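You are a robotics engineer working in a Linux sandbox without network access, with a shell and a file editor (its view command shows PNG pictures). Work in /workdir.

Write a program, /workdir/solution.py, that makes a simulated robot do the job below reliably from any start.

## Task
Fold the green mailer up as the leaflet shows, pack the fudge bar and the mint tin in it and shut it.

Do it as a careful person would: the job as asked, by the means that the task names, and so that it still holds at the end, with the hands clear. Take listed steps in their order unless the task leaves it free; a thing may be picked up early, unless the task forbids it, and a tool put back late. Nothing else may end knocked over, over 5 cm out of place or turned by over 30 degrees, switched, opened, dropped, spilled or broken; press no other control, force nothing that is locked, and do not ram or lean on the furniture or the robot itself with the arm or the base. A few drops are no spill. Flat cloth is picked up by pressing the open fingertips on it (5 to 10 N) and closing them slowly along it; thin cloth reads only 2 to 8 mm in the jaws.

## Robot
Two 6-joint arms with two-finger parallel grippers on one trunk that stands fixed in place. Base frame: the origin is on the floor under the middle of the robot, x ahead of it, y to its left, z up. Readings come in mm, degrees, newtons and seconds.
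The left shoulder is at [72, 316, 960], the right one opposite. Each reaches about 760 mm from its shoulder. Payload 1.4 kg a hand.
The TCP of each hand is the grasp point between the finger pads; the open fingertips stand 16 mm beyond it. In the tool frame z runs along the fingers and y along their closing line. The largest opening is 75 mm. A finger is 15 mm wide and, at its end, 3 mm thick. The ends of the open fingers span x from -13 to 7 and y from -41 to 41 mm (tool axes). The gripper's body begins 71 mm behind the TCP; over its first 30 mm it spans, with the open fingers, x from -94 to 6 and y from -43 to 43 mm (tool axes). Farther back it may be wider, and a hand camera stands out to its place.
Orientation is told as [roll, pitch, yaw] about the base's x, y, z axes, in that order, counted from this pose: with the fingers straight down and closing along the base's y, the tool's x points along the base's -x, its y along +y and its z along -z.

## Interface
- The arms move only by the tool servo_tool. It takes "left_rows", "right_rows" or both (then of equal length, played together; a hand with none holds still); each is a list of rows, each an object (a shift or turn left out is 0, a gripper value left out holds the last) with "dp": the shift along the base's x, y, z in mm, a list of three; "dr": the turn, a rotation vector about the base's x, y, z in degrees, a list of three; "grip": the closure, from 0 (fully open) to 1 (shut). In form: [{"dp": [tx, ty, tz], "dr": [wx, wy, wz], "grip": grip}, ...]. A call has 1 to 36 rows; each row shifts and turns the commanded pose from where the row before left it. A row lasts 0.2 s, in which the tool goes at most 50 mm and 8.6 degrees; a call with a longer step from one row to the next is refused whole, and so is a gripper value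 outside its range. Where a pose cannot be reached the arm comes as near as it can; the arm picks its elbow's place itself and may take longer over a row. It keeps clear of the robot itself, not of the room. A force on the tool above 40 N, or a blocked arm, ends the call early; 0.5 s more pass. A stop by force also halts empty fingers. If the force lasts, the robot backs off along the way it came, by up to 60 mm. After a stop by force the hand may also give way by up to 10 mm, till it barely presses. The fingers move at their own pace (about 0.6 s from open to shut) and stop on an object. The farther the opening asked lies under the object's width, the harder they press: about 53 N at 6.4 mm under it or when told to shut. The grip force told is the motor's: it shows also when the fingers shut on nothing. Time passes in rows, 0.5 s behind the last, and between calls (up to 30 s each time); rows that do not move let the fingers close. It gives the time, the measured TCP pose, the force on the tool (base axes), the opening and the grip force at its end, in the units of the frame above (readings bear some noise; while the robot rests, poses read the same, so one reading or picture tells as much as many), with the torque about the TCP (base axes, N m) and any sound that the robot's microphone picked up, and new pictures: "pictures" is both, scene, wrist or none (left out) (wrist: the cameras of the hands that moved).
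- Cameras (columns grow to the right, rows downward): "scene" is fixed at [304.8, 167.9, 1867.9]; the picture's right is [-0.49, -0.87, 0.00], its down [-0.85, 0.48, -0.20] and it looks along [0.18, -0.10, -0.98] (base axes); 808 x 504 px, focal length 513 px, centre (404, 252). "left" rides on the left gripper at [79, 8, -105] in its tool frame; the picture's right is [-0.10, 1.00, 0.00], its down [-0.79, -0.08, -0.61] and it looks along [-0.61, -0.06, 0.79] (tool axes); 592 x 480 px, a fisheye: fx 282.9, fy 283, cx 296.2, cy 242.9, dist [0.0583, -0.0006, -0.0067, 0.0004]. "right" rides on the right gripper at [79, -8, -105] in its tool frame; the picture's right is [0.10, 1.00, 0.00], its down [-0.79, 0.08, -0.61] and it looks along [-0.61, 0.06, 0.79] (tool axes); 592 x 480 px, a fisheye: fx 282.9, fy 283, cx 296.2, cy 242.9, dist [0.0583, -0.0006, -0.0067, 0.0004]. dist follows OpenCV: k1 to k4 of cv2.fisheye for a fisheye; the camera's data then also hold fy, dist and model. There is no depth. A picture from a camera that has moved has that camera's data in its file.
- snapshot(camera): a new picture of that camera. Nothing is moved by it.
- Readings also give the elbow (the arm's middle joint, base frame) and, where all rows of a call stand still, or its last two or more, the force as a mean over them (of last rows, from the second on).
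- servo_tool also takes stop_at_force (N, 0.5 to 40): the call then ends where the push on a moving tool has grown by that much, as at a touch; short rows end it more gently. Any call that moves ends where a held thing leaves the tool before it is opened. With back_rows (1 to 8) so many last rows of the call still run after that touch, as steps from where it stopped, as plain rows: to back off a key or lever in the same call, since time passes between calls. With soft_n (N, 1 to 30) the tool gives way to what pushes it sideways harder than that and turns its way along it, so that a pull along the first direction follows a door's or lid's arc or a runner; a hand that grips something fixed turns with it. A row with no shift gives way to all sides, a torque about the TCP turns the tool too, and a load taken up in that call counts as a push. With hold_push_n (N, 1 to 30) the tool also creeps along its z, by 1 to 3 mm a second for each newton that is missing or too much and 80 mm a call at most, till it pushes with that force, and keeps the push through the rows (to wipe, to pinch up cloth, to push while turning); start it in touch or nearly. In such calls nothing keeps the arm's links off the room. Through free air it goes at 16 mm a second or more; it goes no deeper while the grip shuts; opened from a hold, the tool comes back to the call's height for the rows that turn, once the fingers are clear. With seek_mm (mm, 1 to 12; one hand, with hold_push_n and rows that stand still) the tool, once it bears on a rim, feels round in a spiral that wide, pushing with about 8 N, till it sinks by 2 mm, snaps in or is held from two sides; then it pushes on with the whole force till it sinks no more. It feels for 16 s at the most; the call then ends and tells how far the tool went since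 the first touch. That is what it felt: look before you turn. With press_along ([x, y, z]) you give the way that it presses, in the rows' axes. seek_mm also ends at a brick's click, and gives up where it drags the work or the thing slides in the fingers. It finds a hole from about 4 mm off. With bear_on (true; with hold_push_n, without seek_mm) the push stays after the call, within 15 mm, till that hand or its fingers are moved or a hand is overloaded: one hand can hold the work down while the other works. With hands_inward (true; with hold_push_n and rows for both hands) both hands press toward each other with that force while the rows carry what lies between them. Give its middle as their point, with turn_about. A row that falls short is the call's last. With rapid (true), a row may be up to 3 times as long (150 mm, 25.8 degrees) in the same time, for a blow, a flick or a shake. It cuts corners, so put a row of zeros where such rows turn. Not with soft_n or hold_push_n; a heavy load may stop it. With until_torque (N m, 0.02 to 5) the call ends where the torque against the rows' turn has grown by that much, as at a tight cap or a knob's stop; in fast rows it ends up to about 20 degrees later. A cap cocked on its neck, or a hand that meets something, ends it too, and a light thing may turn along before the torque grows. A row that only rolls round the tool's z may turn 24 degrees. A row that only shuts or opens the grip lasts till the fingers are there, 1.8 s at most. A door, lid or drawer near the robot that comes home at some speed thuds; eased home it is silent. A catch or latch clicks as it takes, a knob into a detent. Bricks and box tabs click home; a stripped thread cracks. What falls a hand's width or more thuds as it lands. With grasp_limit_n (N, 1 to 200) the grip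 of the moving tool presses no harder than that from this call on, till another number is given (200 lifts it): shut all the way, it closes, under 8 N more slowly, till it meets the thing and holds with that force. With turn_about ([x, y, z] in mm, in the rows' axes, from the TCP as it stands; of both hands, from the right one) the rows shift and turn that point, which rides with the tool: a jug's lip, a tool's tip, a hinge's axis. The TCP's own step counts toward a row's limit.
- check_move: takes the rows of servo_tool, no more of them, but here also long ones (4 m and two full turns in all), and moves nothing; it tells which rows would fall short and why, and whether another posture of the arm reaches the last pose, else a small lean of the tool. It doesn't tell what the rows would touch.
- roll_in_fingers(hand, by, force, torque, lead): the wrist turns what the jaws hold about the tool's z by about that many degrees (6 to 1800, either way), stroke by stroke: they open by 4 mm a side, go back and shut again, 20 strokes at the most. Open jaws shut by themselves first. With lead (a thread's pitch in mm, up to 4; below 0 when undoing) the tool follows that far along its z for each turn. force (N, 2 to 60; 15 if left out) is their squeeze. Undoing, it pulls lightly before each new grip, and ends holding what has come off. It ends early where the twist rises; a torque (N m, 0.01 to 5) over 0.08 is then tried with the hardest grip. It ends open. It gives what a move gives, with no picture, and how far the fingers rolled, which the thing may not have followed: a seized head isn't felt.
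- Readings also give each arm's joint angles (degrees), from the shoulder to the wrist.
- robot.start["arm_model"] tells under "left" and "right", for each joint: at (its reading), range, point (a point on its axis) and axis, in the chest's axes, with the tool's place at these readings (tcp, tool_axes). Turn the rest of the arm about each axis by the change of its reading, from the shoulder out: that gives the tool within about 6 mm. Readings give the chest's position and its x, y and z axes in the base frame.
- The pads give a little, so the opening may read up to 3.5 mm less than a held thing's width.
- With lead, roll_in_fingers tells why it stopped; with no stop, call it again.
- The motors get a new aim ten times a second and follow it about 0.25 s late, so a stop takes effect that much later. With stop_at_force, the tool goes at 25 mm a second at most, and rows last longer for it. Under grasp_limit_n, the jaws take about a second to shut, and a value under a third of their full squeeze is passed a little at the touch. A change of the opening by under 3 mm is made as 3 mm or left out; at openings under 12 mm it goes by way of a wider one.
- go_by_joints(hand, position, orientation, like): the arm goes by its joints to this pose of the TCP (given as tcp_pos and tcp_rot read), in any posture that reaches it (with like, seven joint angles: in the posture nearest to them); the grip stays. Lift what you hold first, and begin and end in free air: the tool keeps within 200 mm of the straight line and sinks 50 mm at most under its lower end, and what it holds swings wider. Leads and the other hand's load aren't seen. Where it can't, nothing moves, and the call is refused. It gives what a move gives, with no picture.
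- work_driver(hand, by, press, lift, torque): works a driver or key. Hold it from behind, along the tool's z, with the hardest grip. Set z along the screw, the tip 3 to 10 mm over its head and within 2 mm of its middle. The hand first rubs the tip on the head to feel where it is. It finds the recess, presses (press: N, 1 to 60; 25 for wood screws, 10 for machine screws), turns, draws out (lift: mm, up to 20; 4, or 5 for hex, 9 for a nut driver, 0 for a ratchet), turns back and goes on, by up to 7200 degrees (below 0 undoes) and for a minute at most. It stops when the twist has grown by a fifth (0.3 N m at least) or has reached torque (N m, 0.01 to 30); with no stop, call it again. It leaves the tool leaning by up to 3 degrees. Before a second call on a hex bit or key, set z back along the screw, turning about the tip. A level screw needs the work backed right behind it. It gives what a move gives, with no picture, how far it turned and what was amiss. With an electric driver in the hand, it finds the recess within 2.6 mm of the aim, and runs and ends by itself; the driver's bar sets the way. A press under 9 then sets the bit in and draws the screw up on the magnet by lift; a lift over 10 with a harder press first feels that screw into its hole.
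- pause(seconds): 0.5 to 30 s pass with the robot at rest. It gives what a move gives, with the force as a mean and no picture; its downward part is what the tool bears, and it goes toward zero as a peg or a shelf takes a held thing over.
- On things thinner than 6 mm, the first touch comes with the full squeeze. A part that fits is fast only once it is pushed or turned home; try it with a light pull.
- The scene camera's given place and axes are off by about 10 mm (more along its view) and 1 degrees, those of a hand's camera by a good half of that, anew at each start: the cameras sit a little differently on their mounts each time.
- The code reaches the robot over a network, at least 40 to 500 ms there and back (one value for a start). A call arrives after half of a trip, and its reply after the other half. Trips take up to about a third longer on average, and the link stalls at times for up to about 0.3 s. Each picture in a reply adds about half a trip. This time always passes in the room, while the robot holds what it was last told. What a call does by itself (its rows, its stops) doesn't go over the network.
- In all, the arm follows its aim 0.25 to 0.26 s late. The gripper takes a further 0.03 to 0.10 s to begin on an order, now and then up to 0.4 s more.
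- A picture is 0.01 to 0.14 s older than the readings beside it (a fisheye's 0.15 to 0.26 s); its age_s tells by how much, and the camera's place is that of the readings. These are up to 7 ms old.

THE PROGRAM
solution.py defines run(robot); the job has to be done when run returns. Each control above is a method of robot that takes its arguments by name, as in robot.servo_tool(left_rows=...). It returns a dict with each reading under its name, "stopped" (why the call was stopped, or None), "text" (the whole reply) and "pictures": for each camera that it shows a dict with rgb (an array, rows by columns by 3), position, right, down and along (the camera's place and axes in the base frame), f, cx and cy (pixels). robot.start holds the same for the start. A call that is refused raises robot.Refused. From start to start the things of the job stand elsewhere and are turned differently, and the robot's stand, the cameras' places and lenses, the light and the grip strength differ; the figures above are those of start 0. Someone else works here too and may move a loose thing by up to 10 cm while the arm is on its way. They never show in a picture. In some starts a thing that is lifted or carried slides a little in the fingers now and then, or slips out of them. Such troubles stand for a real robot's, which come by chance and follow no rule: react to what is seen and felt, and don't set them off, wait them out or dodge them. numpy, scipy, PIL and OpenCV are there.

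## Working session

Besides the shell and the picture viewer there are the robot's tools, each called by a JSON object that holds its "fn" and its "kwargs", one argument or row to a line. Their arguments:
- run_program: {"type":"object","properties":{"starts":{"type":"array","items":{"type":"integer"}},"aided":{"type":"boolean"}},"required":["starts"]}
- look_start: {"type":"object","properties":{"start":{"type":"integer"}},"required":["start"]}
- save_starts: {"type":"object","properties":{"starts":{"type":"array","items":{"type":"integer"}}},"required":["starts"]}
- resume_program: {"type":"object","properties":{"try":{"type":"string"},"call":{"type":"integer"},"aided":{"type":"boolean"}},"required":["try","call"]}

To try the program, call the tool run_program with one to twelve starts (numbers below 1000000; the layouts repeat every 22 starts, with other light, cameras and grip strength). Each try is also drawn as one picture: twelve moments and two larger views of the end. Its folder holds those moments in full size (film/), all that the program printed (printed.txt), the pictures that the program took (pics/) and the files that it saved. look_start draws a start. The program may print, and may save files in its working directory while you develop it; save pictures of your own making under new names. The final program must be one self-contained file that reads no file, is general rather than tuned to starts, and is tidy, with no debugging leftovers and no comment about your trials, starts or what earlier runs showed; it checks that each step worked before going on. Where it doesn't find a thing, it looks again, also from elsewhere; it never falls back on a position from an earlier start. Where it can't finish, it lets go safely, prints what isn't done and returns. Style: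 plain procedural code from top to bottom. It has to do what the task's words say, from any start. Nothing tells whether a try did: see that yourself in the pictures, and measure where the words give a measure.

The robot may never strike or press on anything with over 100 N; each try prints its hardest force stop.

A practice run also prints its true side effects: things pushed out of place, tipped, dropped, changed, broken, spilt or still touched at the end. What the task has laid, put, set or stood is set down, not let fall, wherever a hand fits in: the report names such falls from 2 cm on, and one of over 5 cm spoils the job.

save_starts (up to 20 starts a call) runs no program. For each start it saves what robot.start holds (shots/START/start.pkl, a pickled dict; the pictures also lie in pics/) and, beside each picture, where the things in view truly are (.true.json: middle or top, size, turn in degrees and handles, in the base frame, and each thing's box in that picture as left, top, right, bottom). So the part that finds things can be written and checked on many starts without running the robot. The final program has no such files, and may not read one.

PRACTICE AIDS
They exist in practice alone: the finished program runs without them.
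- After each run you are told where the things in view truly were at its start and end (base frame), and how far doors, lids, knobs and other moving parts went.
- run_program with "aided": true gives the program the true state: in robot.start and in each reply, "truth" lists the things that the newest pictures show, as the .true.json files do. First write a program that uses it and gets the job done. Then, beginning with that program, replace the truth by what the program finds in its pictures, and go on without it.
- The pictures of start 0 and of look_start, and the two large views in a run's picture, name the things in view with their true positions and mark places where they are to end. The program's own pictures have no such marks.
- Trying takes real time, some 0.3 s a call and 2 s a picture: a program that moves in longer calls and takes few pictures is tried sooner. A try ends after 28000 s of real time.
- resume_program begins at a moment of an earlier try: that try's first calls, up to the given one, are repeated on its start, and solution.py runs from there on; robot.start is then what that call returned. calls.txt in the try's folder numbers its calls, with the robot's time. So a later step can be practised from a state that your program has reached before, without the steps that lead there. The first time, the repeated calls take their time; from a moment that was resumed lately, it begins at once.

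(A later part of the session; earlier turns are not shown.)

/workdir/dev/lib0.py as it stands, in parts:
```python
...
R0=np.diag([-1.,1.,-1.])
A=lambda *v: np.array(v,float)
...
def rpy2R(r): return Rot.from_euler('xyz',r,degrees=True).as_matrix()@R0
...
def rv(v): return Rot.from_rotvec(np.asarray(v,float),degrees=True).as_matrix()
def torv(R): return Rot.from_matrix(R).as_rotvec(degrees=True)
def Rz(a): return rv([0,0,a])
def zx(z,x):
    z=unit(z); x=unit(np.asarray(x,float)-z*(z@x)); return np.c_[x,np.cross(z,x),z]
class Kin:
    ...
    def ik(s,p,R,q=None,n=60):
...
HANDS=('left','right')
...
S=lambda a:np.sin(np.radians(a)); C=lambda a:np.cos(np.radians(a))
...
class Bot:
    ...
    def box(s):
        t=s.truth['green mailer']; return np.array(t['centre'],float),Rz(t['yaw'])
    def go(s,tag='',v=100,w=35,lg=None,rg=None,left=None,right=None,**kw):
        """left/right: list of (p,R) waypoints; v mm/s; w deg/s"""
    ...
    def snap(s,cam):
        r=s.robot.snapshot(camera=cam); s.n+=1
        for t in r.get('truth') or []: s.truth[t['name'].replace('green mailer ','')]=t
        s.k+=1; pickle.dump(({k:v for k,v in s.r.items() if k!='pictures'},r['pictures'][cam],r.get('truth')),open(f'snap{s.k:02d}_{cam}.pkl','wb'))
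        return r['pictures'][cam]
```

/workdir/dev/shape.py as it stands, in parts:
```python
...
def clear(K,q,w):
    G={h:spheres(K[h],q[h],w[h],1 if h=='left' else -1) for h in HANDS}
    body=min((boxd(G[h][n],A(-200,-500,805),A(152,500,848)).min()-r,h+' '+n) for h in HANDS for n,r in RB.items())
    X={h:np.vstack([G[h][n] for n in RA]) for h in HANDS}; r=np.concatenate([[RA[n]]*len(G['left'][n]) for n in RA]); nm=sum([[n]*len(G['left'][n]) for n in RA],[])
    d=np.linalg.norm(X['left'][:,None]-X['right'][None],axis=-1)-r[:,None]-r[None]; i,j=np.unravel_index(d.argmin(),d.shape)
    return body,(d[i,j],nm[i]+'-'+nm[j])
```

View /workdir/start0/pics/000_scene.png

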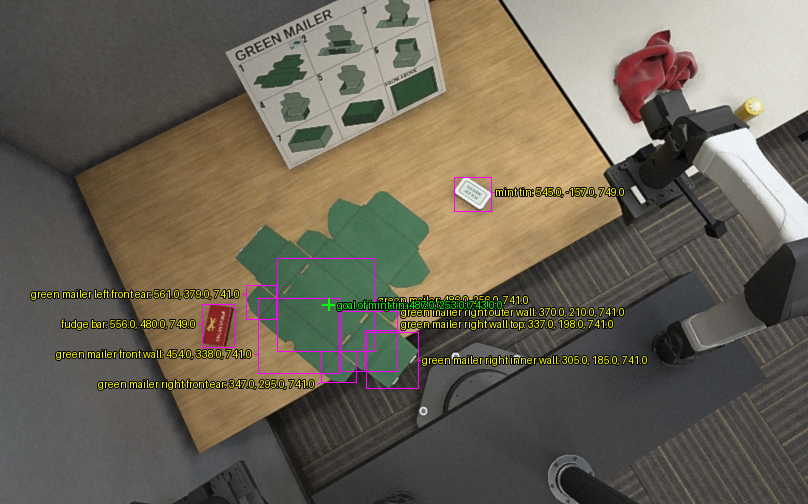

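```bash
cd /workdir; cat dev/shape.py; cat dev/mont.py; python3 - <<'E'
import json,glob,pickle
t=json.load(open(glob.glob('shots/10/pics/*scene.true.json')[0]))
for x in (t if isinstance(t,list) else t['things']): print(json.dumps(x)[:420])
s=pickle.load(open('shots/10/start.pkl','rb'))
print(s['arm_model']['right'])
print({k:v for k,v in s['pictures']['right'].items() if k!='rgb'})
E
tail -30 runs/014_start19/log.txt; ls runs/014_start19 runs/014_start19/pics | head -40
```

```text
import sys; sys.path.insert(0,'/workdir/dev')
from lib0 import *
def seg(a,b,n): return np.linspace(a,b,n)
def spheres(K,q,width,sg):
    """groups of sphere centres"""
    p,R,P,Ax=K.fk(q,True); T=lambda X:np.asarray(X,float)@R.T+p
    w=width/2; G={}
    G['tip']=T([[0,s*(w+2),z] for s in(-1,1) for z in(10,0)]+[[x,s*(w+4),-15] for s in(-1,1) for x in (0,-20)])
    G['fing']=T([[x,s*(w+10),-50] for s in(-1,1) for x in(-3,-25,-50,-85)]+[[x,s*(w+7),-32] for s in(-1,1) for x in(-2,-22,-42)])
    G['plate']=T([[x,y,-75] for x in(-85,-58,-30,-3) for y in(-35,0,35)])
    G['motor']=T(seg([-44,0,-100],[-44,0,-140],3))
    G['box']=T([[-88,y,-100] for y in (-15,15)])
    G['bar']=T(seg([-10,0,-118],[70,sg*8,-118],6))
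    G['cam']=T([[87,sg*8,-116]])
    W=T([-44,0,-167]); G['w']=W[None]
    G['j5']=seg(W+(P[4]-W)*.9,W+(P[4]-W)*1.6,2)
    G['j4']=seg(P[3]-Ax[3]*10,P[3]+Ax[3]*10,2)
    d=unit(P[3]-P[2]); n=np.cross(Ax[3],d); n*=np.sign(n[2])
    G['fore']=seg(P[2]+n*58+d*45,P[3],8)
    G['upper']=seg(P[1],P[2],8)
    return G
def boxd(X,lo,hi): return np.linalg.norm(np.maximum(0,np.maximum(lo-X,X-hi)),axis=-1)
if __name__=="__main__" and 0:
    from scipy.optimize import least_squares
    import collections
    s,body,arm=pickle.load(open('/workdir/dev/guard2.pkl','rb')); K={h:Kin(s,h) for h in HANDS}
    B=[spheres(K['right'],q,wr,-1) for q,ql,wl,wr in body]; names=list(B[0])
    AA=[]
    for q,ql,wl,wr in arm:
        a=spheres(K['right'],q,wr,-1); b=spheres(K['left'],ql,wl,1)
        AA.append([[np.linalg.norm(a[m][:,None]-b[n][None],axis=-1).min() for n in names] for m in names])
    AA=np.array(AA); r0=np.array([5,12,15,32,18,8,17,35,35,35,30,35.])
    def dist(x):
        r=x[:12]; 
        db=np.array([[boxd(G[n],A(-200,-500,x[13]),A(x[12],500,x[14])).min()+(99 if n=='upper' else 0) for n in names] for G in B])-r
        da=(AA-r[:,None]-r[None]).reshape(len(AA),-1)
        return db,da
    def f(x):
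        db,da=dist(x); return np.r_[db.min(1)-x[15],da.min(1)-x[16],(x[:12]-r0)*.3,(x[15]-x[16])*.3]
    x=least_squares(f,np.r_[r0,145,860,905,10,10],loss='soft_l1',f_scale=3).x
    print(dict(zip(names,x[:12].round().tolist())),x[12:]); db,da=dist(x)
    print(np.percentile(db.min(1),[2,10,50,90,98]),np.percentile(da.min(1),[2,10,50,90,98]))
    print(collections.Counter(names[i] for i in db.argmin(1)),collections.Counter(names[i//12]+'-'+names[i%12] for i in da.argmin(1)).most_common(10))
RB=dict(tip=15,fing=25,plate=30,motor=42,box=25,bar=18,cam=28,w=45,j5=48,j4=56,fore=45)
RA=dict(tip=12,fing=15,plate=17,motor=32,box=16,bar=13,cam=20,w=36,j5=42,j4=48,fore=42,upper=42)
def clear(K,q,w):
    G={h:spheres(K[h],q[h],w[h],1 if h=='left' else -1) for h in HANDS}
    body=min((boxd(G[h][n],A(-200,-500,805),A(152,500,848)).min()-r,h+' '+n) for h in HANDS for n,r in RB.items())
    X={h:np.vstack([G[h][n] for n in RA]) for h in HANDS}; r=np.concatenate([[RA[n]]*len(G['left'][n]) for n in RA]); nm=sum([[n]*len(G['left'][n]) for n in RA],[])
    d=np.linalg.norm(X['left'][:,None]-X['right'][None],axis=-1)-r[:,None]-r[None]; i,j=np.unravel_index(d.argmin(),d.shape)
    return body,(d[i,j],nm[i]+'-'+nm[j])
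import sys
from PIL import Image
# mont.py out cols scale files...   (file may end with :l,t,r,b)
out,cols,sc=sys.argv[1],int(sys.argv[2]),float(sys.argv[3])
ims=[]
for f in sys.argv[4:]:
    f,*c=f.split(':'); im=Image.open(f).convert('RGB')
    if c: im=im.crop(tuple(map(int,c[0].split(','))))
    ims.append(im.resize((int(im.width*sc),int(im.height*sc)),Image.LANCZOS))
W=max(i.width for i in ims);H=max(i.height for i in ims)
o=Image.new('RGB',(W*cols,H*((len(ims)+cols-1)//cols)))
for j,im in enumerate(ims): o.paste(im,((j%cols)*W,(j//cols)*H))
o.save(out)
{"name": "green mailer", "centre": [370.0, 43.0, 741.0], "size": [186.0, 113.0, 3.0], "yaw": -87.0, "tilt": 0, "foot_top_z": [740.0, 743.0], "box": [367, 243, 485, 362]}
{"name": "fudge bar", "centre": [411.0, 405.0, 749.0], "size": [85.0, 48.0, 18.0], "yaw": 73.0, "tilt": 0, "foot_top_z": [740.0, 758.0], "box": [243, 119, 298, 180]}
{"name": "green mailer inside", "top": [374.0, 44.0, 743.0], "size": [142.0, 86.0], "yaw": -87.0}
{"name": "mint tin", "centre": [389.0, -255.0, 749.0], "size": [76.0, 48.0, 18.0], "yaw": -39.0, "tilt": 0, "foot_top_z": [740.0, 758.0], "box": [595, 396, 636, 437]}
{"name": "green mailer right front ear", "centre": [290.0, -76.0, 741.0], "handles": [[295.0, -95.0, 741.0]], "moves": "turns", "axis": [-1.0, -0.05, 0.0], "pivot": [287.0, -51.0, 741.0], "now": -0.0, "shut_open": [90.0, 0.0], "box": [446, 376, 473, 415]}
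{"name": "green mailer front wall", "centre": [283.0, 39.0, 741.0], "moves": "turns", "axis": [-0.05, 1.0, 0.0], "pivot": [314.0, 40.0, 741.0], "now": 0.0, "shut_open": [90.0, 0.0], "box": [345, 305, 453, 399]}
{"name": "green mailer right outer wall", "centre": [377.0, -81.0, 741.0], "moves": "turns", "axis": [-1.0, -0.05, 0.0], "pivot": [375.0, -50.0, 741.0], "now": -0.0, "shut_open": [90.0, 0.0], "box": [470, 369, 479, 378]}
{"name": "green mailer right wall top", "centre": [379.0, -116.0, 741.0], "moves": "turns", "axis": [-1.0, -0.05, 0.0], "pivot": [379.0, -113.0, 741.0], "now": 0.0, "shut_open": [90.0, 0.0]}
{"name": "green mailer right inner wall", "centre": [381.0, -150.0, 741.0], "handles": [[382.0, -174.0, 741.0]], "moves": "turns", "axis": [-1.0, -0.05, 0.0], "pivot": [379.0, -119.0, 741.0], "now": 0.0, "shut_open": [90.0, 0.0], "box": [555, 345, 576, 361]}
{"name": "green mailer right back ear", "centre": [463.0, -67.0, 741.0], "handles": [[460.0, -86.0, 741.0]], "moves": "turns", "axis": [-1.0, -0.05, 0.0], "pivot": [464.0, -42.0, 741.0], "now": 0.0, "shut_open": [90.0, 0.0], "box": [520, 277, 551, 308]}
{"name": "green mailer left front ear", "centre": [278.0, 154.0, 741.0], "handles": [[281.0, 173.0, 741.0]], "moves": "turns", "axis": [1.0, 0.05, 0.0], "pivot": [277.0, 129.0, 741.0], "now": -0.0, "shut_open": [90.0, 0.0], "box": [324, 289, 367, 337]}
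{"name": "green mailer left inner wall", "centre": [360.0, 237.0, 741.0], "handles": [[359.0, 261.0, 741.0]], "moves": "turns", "axis": [1.0, 0.05, 0.0], "pivot": [362.0, 206.0, 741.0], "now": 0.0, "shut_open": [90.0, 0.0], "box": [300, 201, 370, 277]}
{"name": "green mailer back wall", "centre": [459.0, 48.0, 741.0], "moves": "turns", "axis": [0.05, -1.0, 0.0], "pivot": [427.0, 46.0, 741.0], "now": -0.0, "shut_open": [90.0, 0.0], "box": [410, 212, 529, 295]}
{"name": "green mailer left outer wall", "centre": [364.0, 168.0, 741.0], "moves": "turns", "axis": [1.0, 0.05, 0.0], "pivot": [366.0, 137.0, 741.0], "now": -0.0, "shut_open": [90.0, 0.0], "box": [333, 221, 408, 303]}
{"name": "green mailer left wall top", "centre": [362.0, 203.0, 741.0], "moves": "turns", "axis": [1.0, 0.05, 0.0], "pivot": [362.0, 200.0, 741.0], "now": 0.0, "shut_open": [90.0, 0.0], "box": [331, 221, 373, 279]}
{"name": "green mailer right lid wing", "centre": [551.0, -53.0, 741.0], "handles": [[563.0, -75.0, 741.0]], "moves": "turns", "axis": [-1.0, -0.05, 0.0], "pivot": [547.0, -29.0, 741.0], "now": 0.0, "shut_open": [90.0, 0.0], "box": [525, 219, 582, 275]}
{'at': [42.95, 15.05, 0.0, 81.81, 83.2, 89.68, 42.74], 'range': [[-148.0, 173.0], [-88.0, 118.0], [0.0, 0.0], [2.0, 175.0], [-88.0, 88.0], [2.0, 178.0], [-118.0, 118.0]], 'point': [[60.0, -300.0, -40.9], [74.6, -286.4, 0.0], [74.6, -286.4, 0.0], [124.8, -239.7, 254.9], [308.1, -69.1, 285.3], [337.0, -42.2, 211.2], [307.9, -69.0, 176.0]], 'axis': [[0.0, 0.0, 1.0], [-0.6813, 0.732, 0.0], [0.0, 0.0, 0.0], [-0.6813, 0.732, 0.0], [-0.6813, 0.732, 0.0], [-0.732, -0.6813, 0.0009], [-0.0044, 0.0034, -1.0]], 'slides': [False, False, False, False, False, False, False], 'tcp': [263.3, -68.7, 45.2], 'tool_axes': [[-1.0, -0.0036, 0.0044], [-0.0035, 1.0, 0.0034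], [-0.0044, 0.0034, -1.0]]}
{'position': array([ 185. ,  -77.5, 1109.9]), 'right': array([-0.1016,  0.9948,  0.0031]), 'down': array([0.7891, 0.0787, 0.6092]), 'along': array([ 0.6059,  0.0643, -0.793 ]), 'f': 282.9, 'cx': 296.2, 'cy': 242.9, 'fy': 283.0, 'dist': array([ 0.0583, -0.0006, -0.0067,  0.0004]), 'model': 'fisheye', 'age_s': 0.179}
["right joints allow a turn about the tool's z of", 'chest position', 'chest axes', 'truth', 'pictures', 'arm_model']
1 close r:373,-269,757 e-0,-2,-1 F-2,3,1 box356,-25,741,-86 riw=34 row=1 rwt=9 
2 in r:369,-219,763 e-0,-3,-4 F4,-2,-3 box356,-25,741,-86 riw=34 row=3 rwt=9 
3 in r:369,-210,774 e1,-7,-5 F2,-3,-3 box356,-25,741,-86 riw=41 row=10 rwt=12 
4 a30 r:373,-195,770 e7,-21,-6 F2,-10,0 box357,-24,741,-86 riw=38 row=16 rwt=12 
5 a60 r:374,-180,793 e8,-25,-1 F2,-12,6 box357,-23,741,-86 riw=34 row=38 rwt=11 
6 back r:366,-200,751 e-2,-3,-4 F-2,2,1 box357,-23,741,-86 riw=34 row=16 rwt=9 
7 wait r:366,-200,752 e-2,-2,-3 F-1,1,1 box357,-23,741,-86 riw=34 row=16 rwt=9 
8 a30 r:367,-179,772 e1,-5,-5 F3,-3,-3 box357,-23,741,-86 riw=34 row=29 rwt=9 
9 a60 r:366,-162,789 e1,-6,-6 F2,-3,-1 box357,-23,741,-86 riw=34 row=50 rwt=9 
10 a90 r:365,-136,796 e2,-5,-5 F3,-2,-0 box357,-23,741,-86 riw=34 row=80 rwt=9 
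11 back r:369,-198,755 e1,-0,-1 F-3,2,1 box357,-23,741,-86 riw=34 row=38 rwt=9 
12 wait r:369,-198,755 e1,0,-0 F-1,1,0 box357,-23,741,-86 riw=34 row=38 rwt=9 
13 a30 r:366,-176,772 e-1,-2,-4 F2,-2,-1 box357,-23,741,-86 riw=34 row=38 rwt=9 
14 a60 r:366,-159,790 e0,-3,-5 F2,-1,-2 box357,-23,741,-86 riw=33 row=54 rwt=9 
15 a90 r:364,-135,797 e1,-4,-4 F1,-2,-1 box357,-23,741,-86 riw=33 row=82 rwt=9 
16 a120 r:364,-110,792 e3,-4,-2 F0,-2,-0 box357,-23,741,-86 riw=33 row=114 rwt=9 
17 back r:368,-197,756 e0,1,1 F-2,0,0 box357,-23,741,-86 riw=33 row=58 rwt=9 
18 wait r:368,-197,756 e0,1,1 F-2,1,1 box358,-23,741,-86 riw=33 row=58 rwt=9 
19 a30 r:365,-175,772 e-1,-1,-4 F5,-3,-4 box358,-23,741,-86 riw=33 row=58 rwt=9 
20 a60 r:365,-157,790 e-0,-1,-4 F2,-1,-1 box358,-23,741,-86 riw=33 row=58 rwt=9 
21 a90 r:364,-134,797 e0,-3,-4 F2,-1,-1 box358,-23,741,-86 riw=33 row=84 rwt=9 
22 a120 r:363,-110,792 e1,-4,-2 F1,-2,1 box358,-23,741,-86 riw=33 row=115 rwt=9 
23 a140 r:362,-96,784 e1,-3,0 F1,-1,1 box358,-23,741,-86 riw=33 row=138 rwt=9 
24 back r:368,-196,755 e-0,1,-0 F-3,2,2 box358,-23,741,-86 riw=33 row=72 rwt=9 
25 wait r:368,-196,755 e-0,2,0 F-2,1,1 box358,-23,741,-86 riw=33 row=72 rwt=9 
26 wait r:368,-196,755 e-0,2,0 F-2,1,0 box358,-23,741,-86 riw=33 row=72 rwt=9 
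27 wait r:368,-196,755 e-0,2,0 F-1,1,0 box358,-23,741,-86 riw=33 row=72 rwt=9 
runs/014_start19:
calls.txt
film
film.png
log.txt
pics
printed.txt
solution.py

runs/014_start19/pics:
010_right.json
010_right.png
010_scene.json
010_scene.png
012_right.json
012_right.png
013_right.json
013_right.png
016_right.json
016_right.png
016_scene.json
016_scene.png
018_right.json
018_right.png
022_right.json
022_right.png
022_scene.json
022_scene.png
024_right.json
024_right.png
029_right.json
029_right.png
029_scene.json
029_scene.png
031_right.json
031_right.png
038_right.json
038_right.png
038_scene.json
038_scene.png
```

```bash
cd /workdir; cat > solution.py <<'E'
import sys; sys.path.insert(0,'/workdir/dev')
from lib0 import *
from shape import clear
def run(robot):
    b=Bot(robot); b.strict=False; c,B=b.box(); c[2]=740
    K={h:Kin(robot.start,h) for h in HANDS}; rng=np.random.default_rng(1)
    Q=lambda h:np.array(b.r[h+'_joint angles'])[[0,1,3,4,5,6]]
    pickle.dump(robot.start,open('start.pkl','wb'))
    park={'left':(A(200,480,980),R0),'right':(A(200,-480,980),R0)}
    b.go('park',v=200,**park)
    for h in HANDS:
        o='left' if h=='right' else 'right'; sg=1 if h=='left' else -1; n=0
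        for it in range(400):
            tilt=rng.choice([0,15,30,45,55]); az=rng.uniform(-20,110)
            z=A(S(tilt)*S(az),-sg*S(tilt)*C(az),-C(tilt)); ya=rng.uniform(-100,100)
            R=zx(z,A(-C(ya),-S(ya),0)); p=c+A(rng.uniform(-70,70),sg*rng.uniform(-40,170),rng.uniform(70,130))
            cam=p+R@A(79,0,-105); al=R@A(-.61,0,.79)
            if al[2]>-.45: continue
            hit=cam+al*(740-cam[2])/al[2]
            if np.linalg.norm(hit-c-B@A(0,40,0))>110: continue
            ok=True; p0,Ra=b.cmd[h]; q=Q(h)
            for s in (.25,.5,.75,1):
                q,e,m=K[h].ik(p0+(p-p0)*s,rv(torv(R@Ra.T)*s)@Ra,q)
                bo,ar=clear(K,{h:q,o:Q(o)},{h:75,o:75})
                if e>1 or m<4 or bo[0]<8 or ar[0]<10: ok=False; break
            if not ok or min((p+R@A(x,y,zz))[2] for x in(-100,96) for y in(-50,50) for zz in (-50,-120))<775: continue
            b.go('p',v=200,w=42,**{h:[(p,R)]*3},**{h[0]+'g':[0,0,1,.5][n%4]}); b.snap(h); n+=1
            if n>=14: break
        b.go('park',v=200,w=42,**{h:park[h]})
    b.snap('scene')
E
```

```text
(no output)
```

{"fn": "run_program", "kwargs": {
  "starts": [10,12,19],
  "aided": true
}}

```text
start 10: the program ran to its end; ended at 95 s after 60 calls; force stops 0; side effects: none; picture: runs/015_start10/film.png
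truly, at the start (base frame, mm): green mailer middle [370.0, 43.0, 741.0], turned -87.0 degrees; fudge bar middle [411.0, 405.0, 749.0], turned 73.0 degrees; green mailer inside top [374.0, 44.0, 743.0], turned -87.0 degrees; mint tin middle [389.0, -255.0, 749.0], turned -39.0 degrees; green mailer right front ear middle [290.0, -76.0, 741.0], turned to -0.0 degrees (shut 90.0, open 0.0); green mailer front wall middle [283.0, 39.0, 741.0], turned to 0.0 degrees (shut 90.0, open 0.0); green mailer right outer wall middle [377.0, -81.0, 741.0], turned to -0.0 degrees (shut 90.0, open 0.0); green mailer right wall top middle [379.0, -116.0, 741.0], turned to 0.0 degrees (shut 90.0, open 0.0); green mailer right inner wall middle [381.0, -150.0, 741.0], turned to 0.0 degrees (shut 90.0, open 0.0); green mailer right back ear middle [463.0, -67.0, 741.0], turned to 0.0 degrees (shut 90.0, open 0.0); green mailer left front ear middle [278.0, 154.0, 741.0], turned to -0.0 degrees (shut 90.0, open 0.0); green mailer left inner wall middle [360.0, 237.0, 741.0], turned to 0.0 degrees (shut 90.0, open 0.0); green mailer back wall middle [459.0, 48.0, 741.0], turned to -0.0 degrees (shut 90.0, open 0.0); green mailer left outer wall middle [364.0, 168.0, 741.0], turned to -0.0 degrees (shut 90.0, open 0.0); green mailer left wall top middle [362.0, 203.0, 741.0], turned to 0.0 degrees (shut 90.0, open 0.0); green mailer right lid wing middle [551.0, -53.0, 741.0], turned to 0.0 degrees (shut 90.0, open 0.0)
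truly, at the end (base frame, mm): green mailer middle [370.0, 43.0, 741.0], turned -87.0 degrees; fudge bar middle [411.0, 405.0, 749.0], turned 73.0 degrees; green mailer inside top [374.0, 44.0, 743.0], turned -87.0 degrees; mint tin middle [389.0, -255.0, 749.0], turned -39.0 degrees; chocolate mousse middle [300.0, -600.0, 769.0], turned -90.0 degrees; pistachio mousse middle [300.0, -675.0, 769.0], turned -90.0 degrees; raspberry mousse middle [300.0, -750.0, 769.0], turned -90.0 degrees; green mailer left inner wall middle [360.0, 237.0, 741.0], turned to 0.0 degrees (shut 90.0, open 0.0); green mailer left wall top middle [362.0, 203.0, 741.0], turned to 0.0 degrees (shut 90.0, open 0.0); green mailer left front ear middle [278.0, 154.0, 741.0], turned to -0.0 degrees (shut 90.0, open 0.0); lemon mousse middle [300.0, -825.0, 769.0], turned -90.0 degrees; green mailer left outer wall middle [364.0, 168.0, 741.0], turned to -0.0 degrees (shut 90.0, open 0.0); red napkin middle [491.0, -700.0, 762.0], its own corners [[414.0, -722.0, 745.0], [484.0, -794.0, 741.0], [566.0, -786.0, 772.0], [409.0, -585.0, 744.0]], 18% lying open; green mailer right inner wall middle [381.0, -150.0, 741.0], turned to 0.0 degrees (shut 90.0, open 0.0)
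truly, parts that move: green mailer right front ear turns from 90 (shut) to 0 (open) degrees: -0 at the start, -0 to -0 on the way, -0 at the end; green mailer front wall turns from 90 (shut) to 0 (open) degrees: 0 at the start, 0 to 0 on the way, 0 at the end; green mailer right outer wall turns from 90 (shut) to 0 (open) degrees: -0 at the start, -0 to -0 on the way, -0 at the end; green mailer right wall top turns from 90 (shut) to 0 (open) degrees: 0 at the start, 0 to 0 on the way, 0 at the end; green mailer right inner wall turns from 90 (shut) to 0 (open) degrees: 0 at the start, 0 to 0 on the way, 0 at the end; green mailer right back ear turns from 90 (shut) to 0 (open) degrees: 0 at the start, 0 to 0 on the way, 0 at the end; green mailer left front ear turns from 90 (shut) to 0 (open) degrees: -0 at the start, -0 to -0 on the way, -0 at the end; green mailer left inner wall turns from 90 (shut) to 0 (open) degrees: 0 at the start, 0 to 0 on the way, 0 at the end

start 12: the program ran to its end; ended at 127 s after 60 calls; force stops 0; side effects: none; picture: runs/015_start12/film.png
truly, at the start (base frame, mm): green mailer middle [454.0, 126.0, 741.0], turned -92.0 degrees; fudge bar middle [542.0, 503.0, 749.0], turned -158.0 degrees; green mailer inside top [458.0, 126.0, 743.0], turned -92.0 degrees; mint tin middle [392.0, -195.0, 749.0], turned -7.0 degrees; green mailer right front ear middle [365.0, 14.0, 741.0], turned to -0.0 degrees (shut 90.0, open 0.0); green mailer left front ear middle [371.0, 243.0, 741.0], turned to -0.0 degrees (shut 90.0, open 0.0); green mailer right wall top middle [450.0, -34.0, 741.0], turned to 0.0 degrees (shut 90.0, open 0.0); green mailer front wall middle [367.0, 129.0, 741.0], turned to 0.0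 degrees (shut 90.0, open 0.0); green mailer right outer wall middle [451.0, 1.0, 741.0], turned to -0.0 degrees (shut 90.0, open 0.0); green mailer right inner wall middle [449.0, -68.0, 741.0], turned to 0.0 degrees (shut 90.0, open 0.0); green mailer left outer wall middle [458.0, 251.0, 741.0], turned to -0.0 degrees (shut 90.0, open 0.0); green mailer left wall top middle [459.0, 286.0, 741.0], turned to 0.0 degrees (shut 90.0, open 0.0); green mailer left inner wall middle [460.0, 320.0, 741.0], turned to 0.0 degrees (shut 90.0, open 0.0); green mailer right back ear middle [538.0, 9.0, 741.0], turned to 0.0 degrees (shut 90.0, open 0.0); green mailer left back ear middle [544.0, 239.0, 741.0], turned to 0.0 degrees (shut 90.0, open 0.0); green mailer back wall middle [543.0, 124.0, 741.0], turned to -0.0 degrees (shut 90.0, open 0.0)
truly, at the end (base frame, mm): green mailer middle [454.0, 126.0, 741.0], turned -92.0 degrees; fudge bar middle [542.0, 503.0, 749.0], turned -158.0 degrees; green mailer inside top [458.0, 126.0, 743.0], turned -92.0 degrees; mint tin middle [392.0, -195.0, 749.0], turned -7.0 degrees; chocolate mousse middle [350.0, -550.0, 769.0], turned -90.0 degrees; pistachio mousse middle [350.0, -625.0, 769.0], turned -90.0 degrees; raspberry mousse middle [350.0, -700.0, 769.0], turned -90.0 degrees; green mailer left front ear middle [371.0, 243.0, 741.0], turned to -0.0 degrees (shut 90.0, open 0.0); green mailer left inner wall middle [460.0, 320.0, 741.0], turned to 0.0 degrees (shut 90.0, open 0.0); lemon mousse middle [350.0, -775.0, 769.0], turned -90.0 degrees; green mailer left wall top middle [459.0, 286.0, 741.0], turned to 0.0 degrees (shut 90.0, open 0.0); green mailer left outer wall middle [458.0, 251.0, 741.0], turned to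 -0.0 degrees (shut 90.0, open 0.0); red napkin middle [541.0, -650.0, 762.0], its own corners [[464.0, -672.0, 745.0], [534.0, -744.0, 741.0], [616.0, -736.0, 772.0], [459.0, -535.0, 744.0]], 18% lying open
truly, parts that move: green mailer right front ear turns from 90 (shut) to 0 (open) degrees: -0 at the start, -0 to -0 on the way, -0 at the end; green mailer left front ear turns from 90 (shut) to 0 (open) degrees: -0 at the start, -0 to -0 on the way, -0 at the end; green mailer right wall top turns from 90 (shut) to 0 (open) degrees: 0 at the start, 0 to 0 on the way, 0 at the end; green mailer front wall turns from 90 (shut) to 0 (open) degrees: 0 at the start, 0 to 0 on the way, 0 at the end; green mailer right outer wall turns from 90 (shut) to 0 (open) degrees: -0 at the start, -0 to -0 on the way, -0 at the end; green mailer right inner wall turns from 90 (shut) to 0 (open) degrees: 0 at the start, 0 to 0 on the way, 0 at the end; green mailer left outer wall turns from 90 (shut) to 0 (open) degrees: -0 at the start, -0 to -0 on the way, -0 at the end; green mailer left wall top turns from 90 (shut) to 0 (open) degrees: 0 at the start, 0 to 0 on the way, 0 at the end

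start 19: the program ran to its end; ended at 105 s after 60 calls; force stops 0; side effects: none; picture: runs/015_start19/film.png
truly, at the start (base frame, mm): green mailer middle [354.0, -18.0, 741.0], turned -86.0 degrees; fudge bar middle [378.0, 290.0, 749.0], turned 132.0 degrees; green mailer inside top [358.0, -18.0, 743.0], turned -86.0 degrees; mint tin middle [559.0, -205.0, 749.0], turned 85.0 degrees; chocolate mousse middle [300.0, -700.0, 769.0], turned -90.0 degrees; pistachio mousse middle [300.0, -775.0, 769.0], turned -90.0 degrees; green mailer right inner wall middle [367.0, -212.0, 741.0], turned to 0.0 degrees (shut 90.0, open 0.0); red napkin middle [491.0, -800.0, 762.0], its own corners [[414.0, -822.0, 745.0], [483.0, -894.0, 741.0], [566.0, -886.0, 772.0], [409.0, -686.0, 744.0]], 18% lying open; raspberry mousse middle [300.0, -850.0, 769.0], turned -90.0 degrees; green mailer left inner wall middle [342.0, 176.0, 741.0], turned to 0.0 degrees (shut 90.0, open 0.0); green mailer right wall top middle [364.0, -178.0, 741.0], turned to 0.0 degrees (shut 90.0, open 0.0); green mailer left wall top middle [344.0, 141.0, 741.0], turned to 0.0 degrees (shut 90.0, open 0.0); green mailer right outer wall middle [362.0, -143.0, 741.0], turned to -0.0 degrees (shut 90.0, open 0.0); green mailer right front ear middle [275.0, -138.0, 741.0], turned to -0.0 degrees (shut 90.0, open 0.0); green mailer left outer wall middle [346.0, 107.0, 741.0], turned to -0.0 degrees (shut 90.0, open 0.0); green mailer left front ear middle [260.0, 91.0, 741.0], turned to -0.0 degrees (shut 90.0, open 0.0)
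truly, at the end (base frame, mm): green mailer middle [354.0, -18.0, 741.0], turned -86.0 degrees; fudge bar middle [378.0, 290.0, 749.0], turned 132.0 degrees; green mailer inside top [358.0, -18.0, 743.0], turned -86.0 degrees; mint tin middle [559.0, -205.0, 749.0], turned 85.0 degrees; chocolate mousse middle [300.0, -700.0, 769.0], turned -90.0 degrees; pistachio mousse middle [300.0, -775.0, 769.0], turned -90.0 degrees; green mailer right inner wall middle [367.0, -212.0, 741.0], turned to 0.0 degrees (shut 90.0, open 0.0); green mailer left inner wall middle [342.0, 176.0, 741.0], turned to 0.0 degrees (shut 90.0, open 0.0); green mailer right wall top middle [364.0, -178.0, 741.0], turned to 0.0 degrees (shut 90.0, open 0.0); green mailer right front ear middle [275.0, -138.0, 741.0], turned to -0.0 degrees (shut 90.0, open 0.0); green mailer left wall top middle [344.0, 141.0, 741.0], turned to 0.0 degrees (shut 90.0, open 0.0); green mailer right outer wall middle [362.0, -143.0, 741.0], turned to -0.0 degrees (shut 90.0, open 0.0); raspberry mousse middle [300.0, -850.0, 769.0], turned -90.0 degrees; green mailer left front ear middle [260.0, 91.0, 741.0], turned to -0.0 degrees (shut 90.0, open 0.0); green mailer left outer wall middle [346.0, 107.0, 741.0], turned to -0.0 degrees (shut 90.0, open 0.0)
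truly, parts that move: green mailer right inner wall turns from 90 (shut) to 0 (open) degrees: 0 at the start, 0 to 0 on the way, 0 at the end; green mailer left inner wall turns from 90 (shut) to 0 (open) degrees: 0 at the start, 0 to 0 on the way, 0 at the end; green mailer right wall top turns from 90 (shut) to 0 (open) degrees: 0 at the start, 0 to 0 on the way, 0 at the end; green mailer left wall top turns from 90 (shut) to 0 (open) degrees: 0 at the start, 0 to 0 on the way, 0 at the end; green mailer right outer wall turns from 90 (shut) to 0 (open) degrees: -0 at the start, -0 to -0 on the way, -0 at the end; green mailer right front ear turns from 90 (shut) to 0 (open) degrees: -0 at the start, -0 to -0 on the way, -0 at the end; green mailer left outer wall turns from 90 (shut) to 0 (open) degrees: -0 at the start, -0 to -0 on the way, -0 at the end; green mailer left front ear turns from 90 (shut) to 0 (open) degrees: -0 at the start, -0 to -0 on the way, -0 at the end
```

```bash
cd /workdir; ls runs/015_start10/pics | grep -c png; python3 dev/mont.py /tmp/m.png 4 0.55 $(ls runs/015_start10/pics/*left.png | head -6) $(ls runs/015_start12/pics/*right.png | head -3) $(ls runs/015_start19/pics/*right.png | head -3)
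```

```text
32
```

View /tmp/m.png

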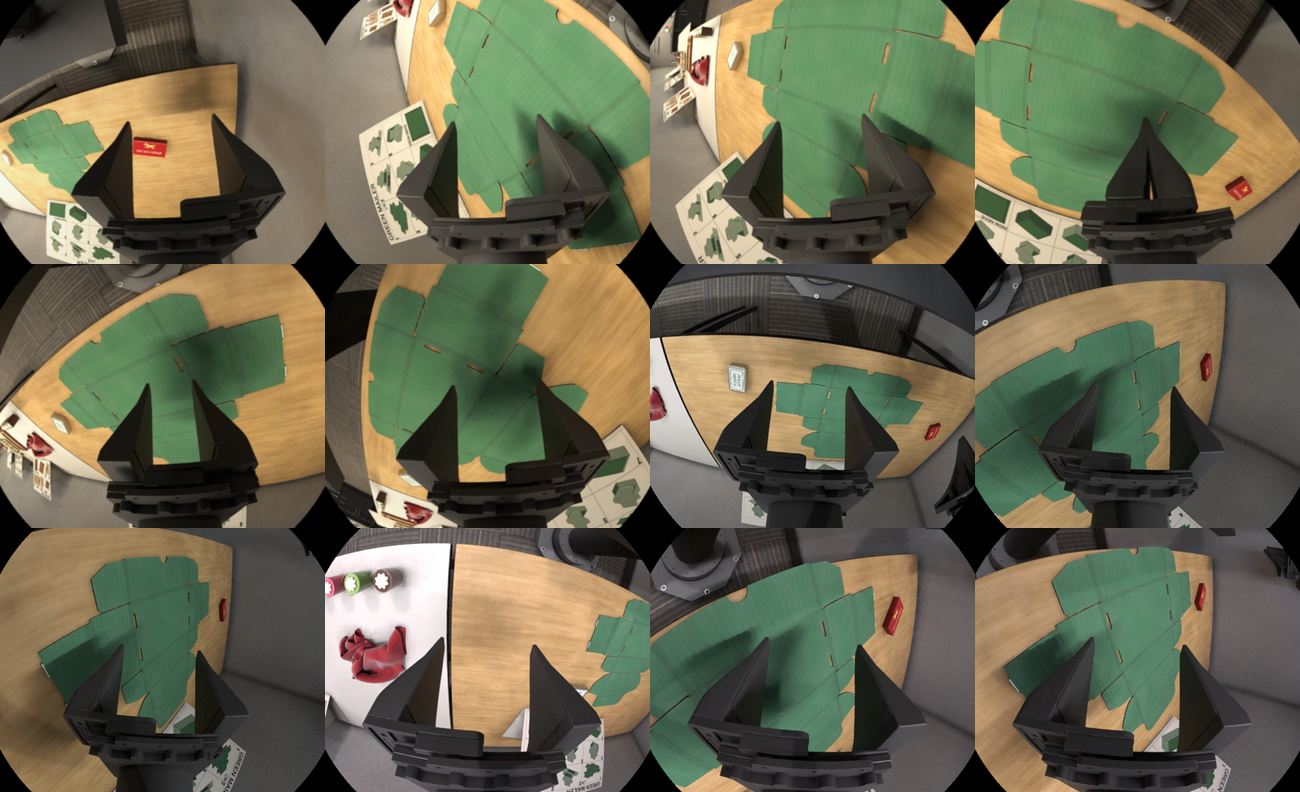

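```bash
cd /workdir; cat > dev/vis.py <<'E'
import sys; sys.path.insert(0,'/workdir/dev')
from lib0 import *
from scipy.ndimage import map_coordinates
from scipy.optimize import least_squares
def camR(pic): 
    M=np.c_[pic['right'],pic['down'],pic['along']]; U,_,V=np.linalg.svd(M); return U@V
def proj(pic,Xc):
    if 'dist' not in pic: return Xc[...,:2]/Xc[...,2:]*pic['f']+[pic['cx'],pic['cy']]
    r=np.hypot(Xc[...,0],Xc[...,1])+1e-9; t=np.arctan2(r,Xc[...,2]); k=pic['dist']; t2=np.minimum(t,1.5)**2
    d=t*(1+t2*(k[0]+t2*(k[1]+t2*(k[2]+t2*k[3]))))/r
    return Xc[...,:2]*d[...,None]*[pic['f'],pic['fy']]+[pic['cx'],pic['cy']]
def arc(c,r,a0,a1,n=5): return [(c[0]+r*C(a),c[1]+r*S(a)) for a in np.linspace(a0,a1,n)]
HALF=[(14,-118.7),(91,-118.7),(91,-116),(132,-116),(143,-105),(143,-59),(156.3,-58),(163,-53),(225,-53),(225,53),(163,53),(156.3,58),(143,59),(143,105),(132,116),(91,116),(83,124),(100,125),(137,170),(137,205),(83,222),(78,229.4),(78,266),(58,286),(0,286)]
def outline(half=HALF,step=6):
    P=[];N=[]
    for sg in(1,-1):
        H=np.array(half,float)*[sg,1]
        for a,b in zip(H[:-1],H[1:]):
            L=np.linalg.norm(b-a); n=int(L/step)
            for s in (np.arange(n)+.5)/max(n,1): P.append(a+(b-a)*s); N.append(sg*A((b-a)[1],-(b-a)[0])/L)
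    return np.c_[P,np.zeros(len(P))],np.c_[N,np.zeros(len(P))]
def maps(pic):
    f=cv2.GaussianBlur(pic['rgb'].astype(np.float32),(0,0),.7); s=f.sum(2)+25
    return (f[...,1]-f[...,0])/s, (f[...,0]-f[...,2])/s, f[...,1]-f[...,0]
def edges(pic,M,Xc,Nc,rng):
    p=proj(pic,Xc); T=np.cross(Nc[1],Nc[0]); t=proj(pic,Xc+T)-p; n=np.c_[t[:,1],-t[:,0]]; n/=np.linalg.norm(n,axis=1)[:,None]+1e-9
    n*=np.sign(((proj(pic,Xc+Nc[0])-p)*n).sum(1))[:,None]
    s=np.arange(-rng-5,rng+5.01,.5); q=p[:,None]+s[None,:,None]*n[:,None]
    g,w,d=[map_coordinates(m,[q[...,1]-.5,q[...,0]-.5],order=1,cval=0) for m in M]
    k=np.arange(10,len(s)-10)
    ok=(g[:,k-4]>.09)&(g[:,k-8]>.09)&(w[:,k+6]>.1)&(w[:,k+9]>.1)&(g[:,k+6]<0)
    lev=d[:,k-6]*.5
    cross=(d[:,k]>=lev)&(d[:,k+1]<lev)&ok
    cost=np.where(cross,np.abs(s[k]),1e3); j=cost.argmin(1); i=np.arange(len(p)); good=cost[i,j]<1e3
    kk=k[j]; fr=np.clip((d[i,kk]-lev[i,j])/(d[i,kk]-d[i,kk+1]+1e-6),0,1)
    return good,p+n*(s[kk]+.5*fr)[:,None],n
def fitcam(pic,X,N,R,p,ranges=(30,24,16,10,6,4,3)):
    M=maps(pic); Z=np.tile([0,0,1.],(len(X),1))
    for rng in ranges:
        good,q,n=edges(pic,M,(X-p)@R,(N@R,Z@R),rng)
        def f(x): 
            return np.r_[((proj(pic,(X[good]-p-x[:3])@(rv(x[3:])@R))-q[good])*n[good]).sum(1),x[:3]*.01*rng,x[3:]*.02*rng]
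        r=least_squares(f,np.zeros(6),loss='cauchy',f_scale=rng/4); p=p+r.x[:3]; R=rv(r.x[3:])@R
    return R,p,good,q,n,r.fun[:-6]
E
cat > /tmp/f1.py <<'E'
import sys; sys.path.insert(0,'/workdir/dev')
from vis import *
import glob
out={}
for st in (10,12,19):
    s=pickle.load(open(f'/workdir/runs/015_start{st}/start.pkl','rb')); t=[t for t in s['truth'] if t['name']=='green mailer'][0]
    c=A(*t['centre'][:2],742.8); B=Rz(t['yaw']); P,N=outline(); X=c+P@B.T; N=N@B.T; L=[]
    for fn in sorted(glob.glob(f'/workdir/runs/015_start{st}/snap*t.pkl')):
        r,pic,_=pickle.load(open(fn,'rb')); h=fn.split('_')[-1][:-4]
        R0_,p0=camR(pic),pic['position']; R,p,good,q,n,res=fitcam(pic,X,N,R0_,p0)
        Rt=rpy2R(r[h+'_tcp_rot']); tcp=np.array(r[h+'_tcp_pos']); tt=p+R@R0_.T@(tcp-p0)
        if st==10 or len(L)%4==0: print(st,h[0],good.sum(),'%.2f'%np.median(np.abs(res)),'dcam',p-p0,'dtcp',tt-tcp,'rot',torv(R@R0_.T),'tool',Rt.T@torv(R@R0_.T))
        L.append(dict(h=h,r=r,pic=pic,R=R,p=p,good=good,q=q,n=n,res=res))
    out[st]=(s,c,B,L)
pickle.dump(out,open('/tmp/cal.pkl','wb'))
# mosaic
s,c,B,L=out[10]; u,v=np.meshgrid(np.arange(-20,245,.25),np.arange(300,-130,-.25)); acc=[]
for st in out:
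  s,c,B,L=out[st]
  for d in L:
    if np.median(np.abs(d['res']))>.6: continue
    for sg in (1,-1):
        Xc=(c+np.stack([sg*u,v,0*u],-1)@B.T-d['p'])@d['R']; q=(proj(d['pic'],Xc)-.5).astype(np.float32); dist=np.linalg.norm(Xc,axis=-1)
        g,w,_=maps(d['pic']); ok=cv2.erode(((g>.07)|(w>.08)|(d['pic']['rgb'].sum(2)>250)).astype(np.uint8),np.ones((3,3)))
        wt=cv2.remap(ok,q[...,0],q[...,1],0)*(200/dist)**6*((d['p'][2]-742)/dist)**4
        im=cv2.remap(d['pic']['rgb'],q[...,0],q[...,1],1)
        acc=[im*wt[...,None],wt] if not acc else [acc[0]+im*wt[...,None],acc[1]+wt]
im=(acc[0]/(acc[1][...,None]+1e-9)).astype(np.uint8); cv2.imwrite('/tmp/mos_raw.png',im[...,::-1])
cv2.polylines(im,[((np.array(HALF)-[-20,300])*[4,-4]).astype(np.int32)],False,(255,0,255),1)
cv2.imwrite('/tmp/mos.png',np.rot90(im[...,::-1],-1))
E
python3 /tmp/f1.py
```

```text
10 l 166 0.43 dcam [ 7.2 -1.3 -7.6] dtcp [ 7.8 -3.7 -5.6] rot [ 2.1 -2.  -3. ] tool [-1.4  0.4  3.8]
10 l 126 0.56 dcam [ 7.1 -2.3  2. ] dtcp [ 3.8 -7.   3.2] rot [-0.1 -1.  -4.4] tool [-1.3  2.   3.8]
10 l 138 0.29 dcam [3.8 3.2 0.2] dtcp [ 4.4 -0.6 -0.8] rot [ 1.5  1.8 -5.6] tool [-2.3  0.5  5.6]
10 l 146 0.42 dcam [4.6 3.5 1.6] dtcp [-1.7 -1.1 -1. ] rot [ 1.8  0.7 -5.5] tool [-0.9  2.4  5.3]
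10 l 132 0.39 dcam [9.3 2.8 4. ] dtcp [-0.9  1.3  0.8] rot [ 1.4  2.3 -5.4] tool [0.8 2.5 5.4]
10 l 161 0.42 dcam [7.2 6.4 1.5] dtcp [ 0.2  1.2 -2. ] rot [ 1.9  1.2 -5.6] tool [-0.6  2.7  5.4]
10 l 171 0.44 dcam [ 4.   3.3 -0.4] dtcp [ 2.9 -1.  -1.6] rot [ 2.1  0.9 -5.4] tool [-2.3  1.2  5.2]
10 l 156 0.50 dcam [9.  1.6 1.7] dtcp [-0.4  7.6 -3.6] rot [ 3.7  1.2 -5.1] tool [1.7 2.2 5.8]
10 l 193 0.34 dcam [ 4.1 -0.8 -1.2] dtcp [ 0.7 -6.4 -0.1] rot [ 0.7 -1.2 -4.2] tool [-0.6  2.   3.9]
10 l 157 0.71 dcam [2.9 1.7 0. ] dtcp [ 4.2 -1.  -0.6] rot [ 1.6  1.8 -5.3] tool [-2.4  0.2  5.3]
10 l 171 0.32 dcam [10.3  1.7  2.4] dtcp [ 0.1  6.8 -2.8] rot [ 3.3  1.4 -5.1] tool [2.2 1.9 5.4]
10 l 109 0.46 dcam [11.6  2.8  3.8] dtcp [1.7 6.5 0. ] rot [ 2.6  1.2 -5.8] tool [0.4 2.8 5.8]
10 l 148 0.40 dcam [10.6  2.9  5. ] dtcp [0.7 2.5 1.2] rot [ 2.1  1.9 -5.7] tool [0.1 2.8 5.7]
10 l 173 0.57 dcam [ 2.4  2.5 -0.2] dtcp [ 2.4 -1.5 -1.3] rot [ 1.8  1.7 -5.8] tool [-2.4  0.6  5.8]
10 r 132 0.30 dcam [14.7 -3.3 -1.1] dtcp [10.5 -4.2 -5.5] rot [-0.3  3.1 -0.4] tool [0.8 1.7 2.4]
10 r 180 0.31 dcam [11.9 -1.2  0.8] dtcp [ 8.8 -0.7 -1.8] rot [ 0.8  2.9 -0.4] tool [-0.5  1.5  2.5]
10 r 172 0.36 dcam [12.4 -9.3 -8. ] dtcp [ 7.  -6.9 -8.1] rot [ 1.3  3.  -0.8] tool [0.2 2.  2.6]
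10 r 109 0.39 dcam [11.   0.1  0.9] dtcp [ 8.   0.1 -1.3] rot [ 0.2  2.5 -0.3] tool [-0.3  1.4  2.1]
10 r 118 0.29 dcam [ 13.1 -11.2  -6.6] dtcp [  6.6 -11.5  -8.4] rot [ 0.3  2.5 -1.7] tool [1.8 0.8 2.3]
10 r 105 0.39 dcam [10.2  1.7 -2.6] dtcp [ 8.4 -2.7 -5.4] rot [-1.   1.9 -2.2] tool [0.  2.1 2.2]
10 r 146 0.60 dcam [ 11.6 -10.4  -3.9] dtcp [  5.4 -10.5  -6.5] rot [ 0.6  2.5 -1.7] tool [1.6 1.3 2.2]
10 r 138 0.33 dcam [ 9.   1.3 -2. ] dtcp [ 7.6 -2.7 -5.2] rot [-0.5  1.9 -2.2] tool [-0.3  2.2  1.9]
10 r 143 0.45 dcam [7.  1.6 1.5] dtcp [ 5.4  0.1 -1.6] rot [-0.5  2.5 -1. ] tool [-0.7  1.6  2.2]
10 r 116 0.38 dcam [ 2.2  3.1 -4. ] dtcp [ 2.4  0.7 -5.8] rot [-1.1  1.3 -1.9] tool [-0.9  1.4  1.9]
10 r 140 0.36 dcam [ 5.1  3.2 -3.3] dtcp [ 3.9  0.2 -5.6] rot [-0.9  1.7 -1.7] tool [-0.8  1.8  1.7]
10 r 105 0.16 dcam [ 1.6  3.2 -7.5] dtcp [ 2.1  0.7 -9.1] rot [-0.7  1.3 -2.2] tool [-1.2  1.4  1.9]
10 r 157 0.40 dcam [-0.4  3.2 -2. ] dtcp [ 0.1  1.5 -3.9] rot [-0.8  1.7 -1.7] tool [-1.   1.2  2. ]
10 r 148 0.35 dcam [-0.1  2.9 -6.6] dtcp [ 0.2  1.4 -7.6] rot [-0.2  1.3 -2. ] tool [-1.2  0.9  1.9]
12 l 154 0.42 dcam [ 1.  11.6  5.7] dtcp [2.1 8.7 8.7] rot [-1.5 -1.1 -0.4] tool [1.7 0.8 0.6]
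12 l 130 0.37 dcam [0.3 0.8 2.5] dtcp [ 0.7 -2.5  4.7] rot [-1.8 -0.2  0. ] tool [ 1.  -1.5 -0. ]
12 l 177 0.35 dcam [2.4 6.6 5.1] dtcp [3.6 4.2 8.9] rot [-1.7 -1.2 -0.2] tool [ 1.9 -0.5  0.8]
12 l 132 0.41 dcam [ 0.3 -0.8  3.5] dtcp [-0.5 -4.   5.1] rot [-1.7  0.3 -0.3] tool [ 1.3 -1.1  0.3]
12 r 196 0.36 dcam [-10.3 -10.2  12.5] dtcp [-5.5 -8.1 14.6] rot [ 0.9 -2.5  0.4] tool [-1.3 -0.  -2.4]
12 r 149 0.34 dcam [-15.9  -5.5   6.4] dtcp [-13.6  -4.9  10.1] rot [-0.7 -2.2  0.8] tool [-0.6 -0.5 -2.3]
12 r 111 0.48 dcam [-15.   -6.2   7.7] dtcp [-12.6  -4.4  11. ] rot [-0.  -2.1  1.2] tool [-0.6 -0.4 -2.3]
19 l 139 0.43 dcam [10.6  2.   0.8] dtcp [ 7.8  6.2 -4.5] rot [1.2 2.7 1.5] tool [-1.9 -0.9 -2.5]
19 l 113 0.61 dcam [0.9 3.  6. ] dtcp [-1.7  7.5  2.3] rot [1.9 2.1 1.2] tool [ 0.3  2.8 -1.2]
19 l 182 0.40 dcam [3.7 0.  5.9] dtcp [1.2 2.6 0.7] rot [0.6 3.  1.2] tool [-1.1  1.1 -2.9]
19 l 120 0.51 dcam [3.3 5.5 4. ] dtcp [ 1.6 10.6  0.3] rot [2.3 1.5 1. ] tool [-0.4  2.7 -1. ]
19 r 138 0.57 dcam [19.6 -5.4 -3.4] dtcp [ 14.3 -10.4  -8.5] rot [-4.1  2.   2.3] tool [ 2.8  3.6 -2.3]
19 r 159 0.33 dcam [20.9 -6.4 -4.8] dtcp [ 16.9 -13.   -9.5] rot [-4.7  1.4  2. ] tool [ 3.5  3.4 -1.9]
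19 r 105 0.38 dcam [17.9 -2.8 -2.6] dtcp [12.3 -9.8 -8. ] rot [-4.   1.2  2.6] tool [ 0.   4.2 -2.6]
```

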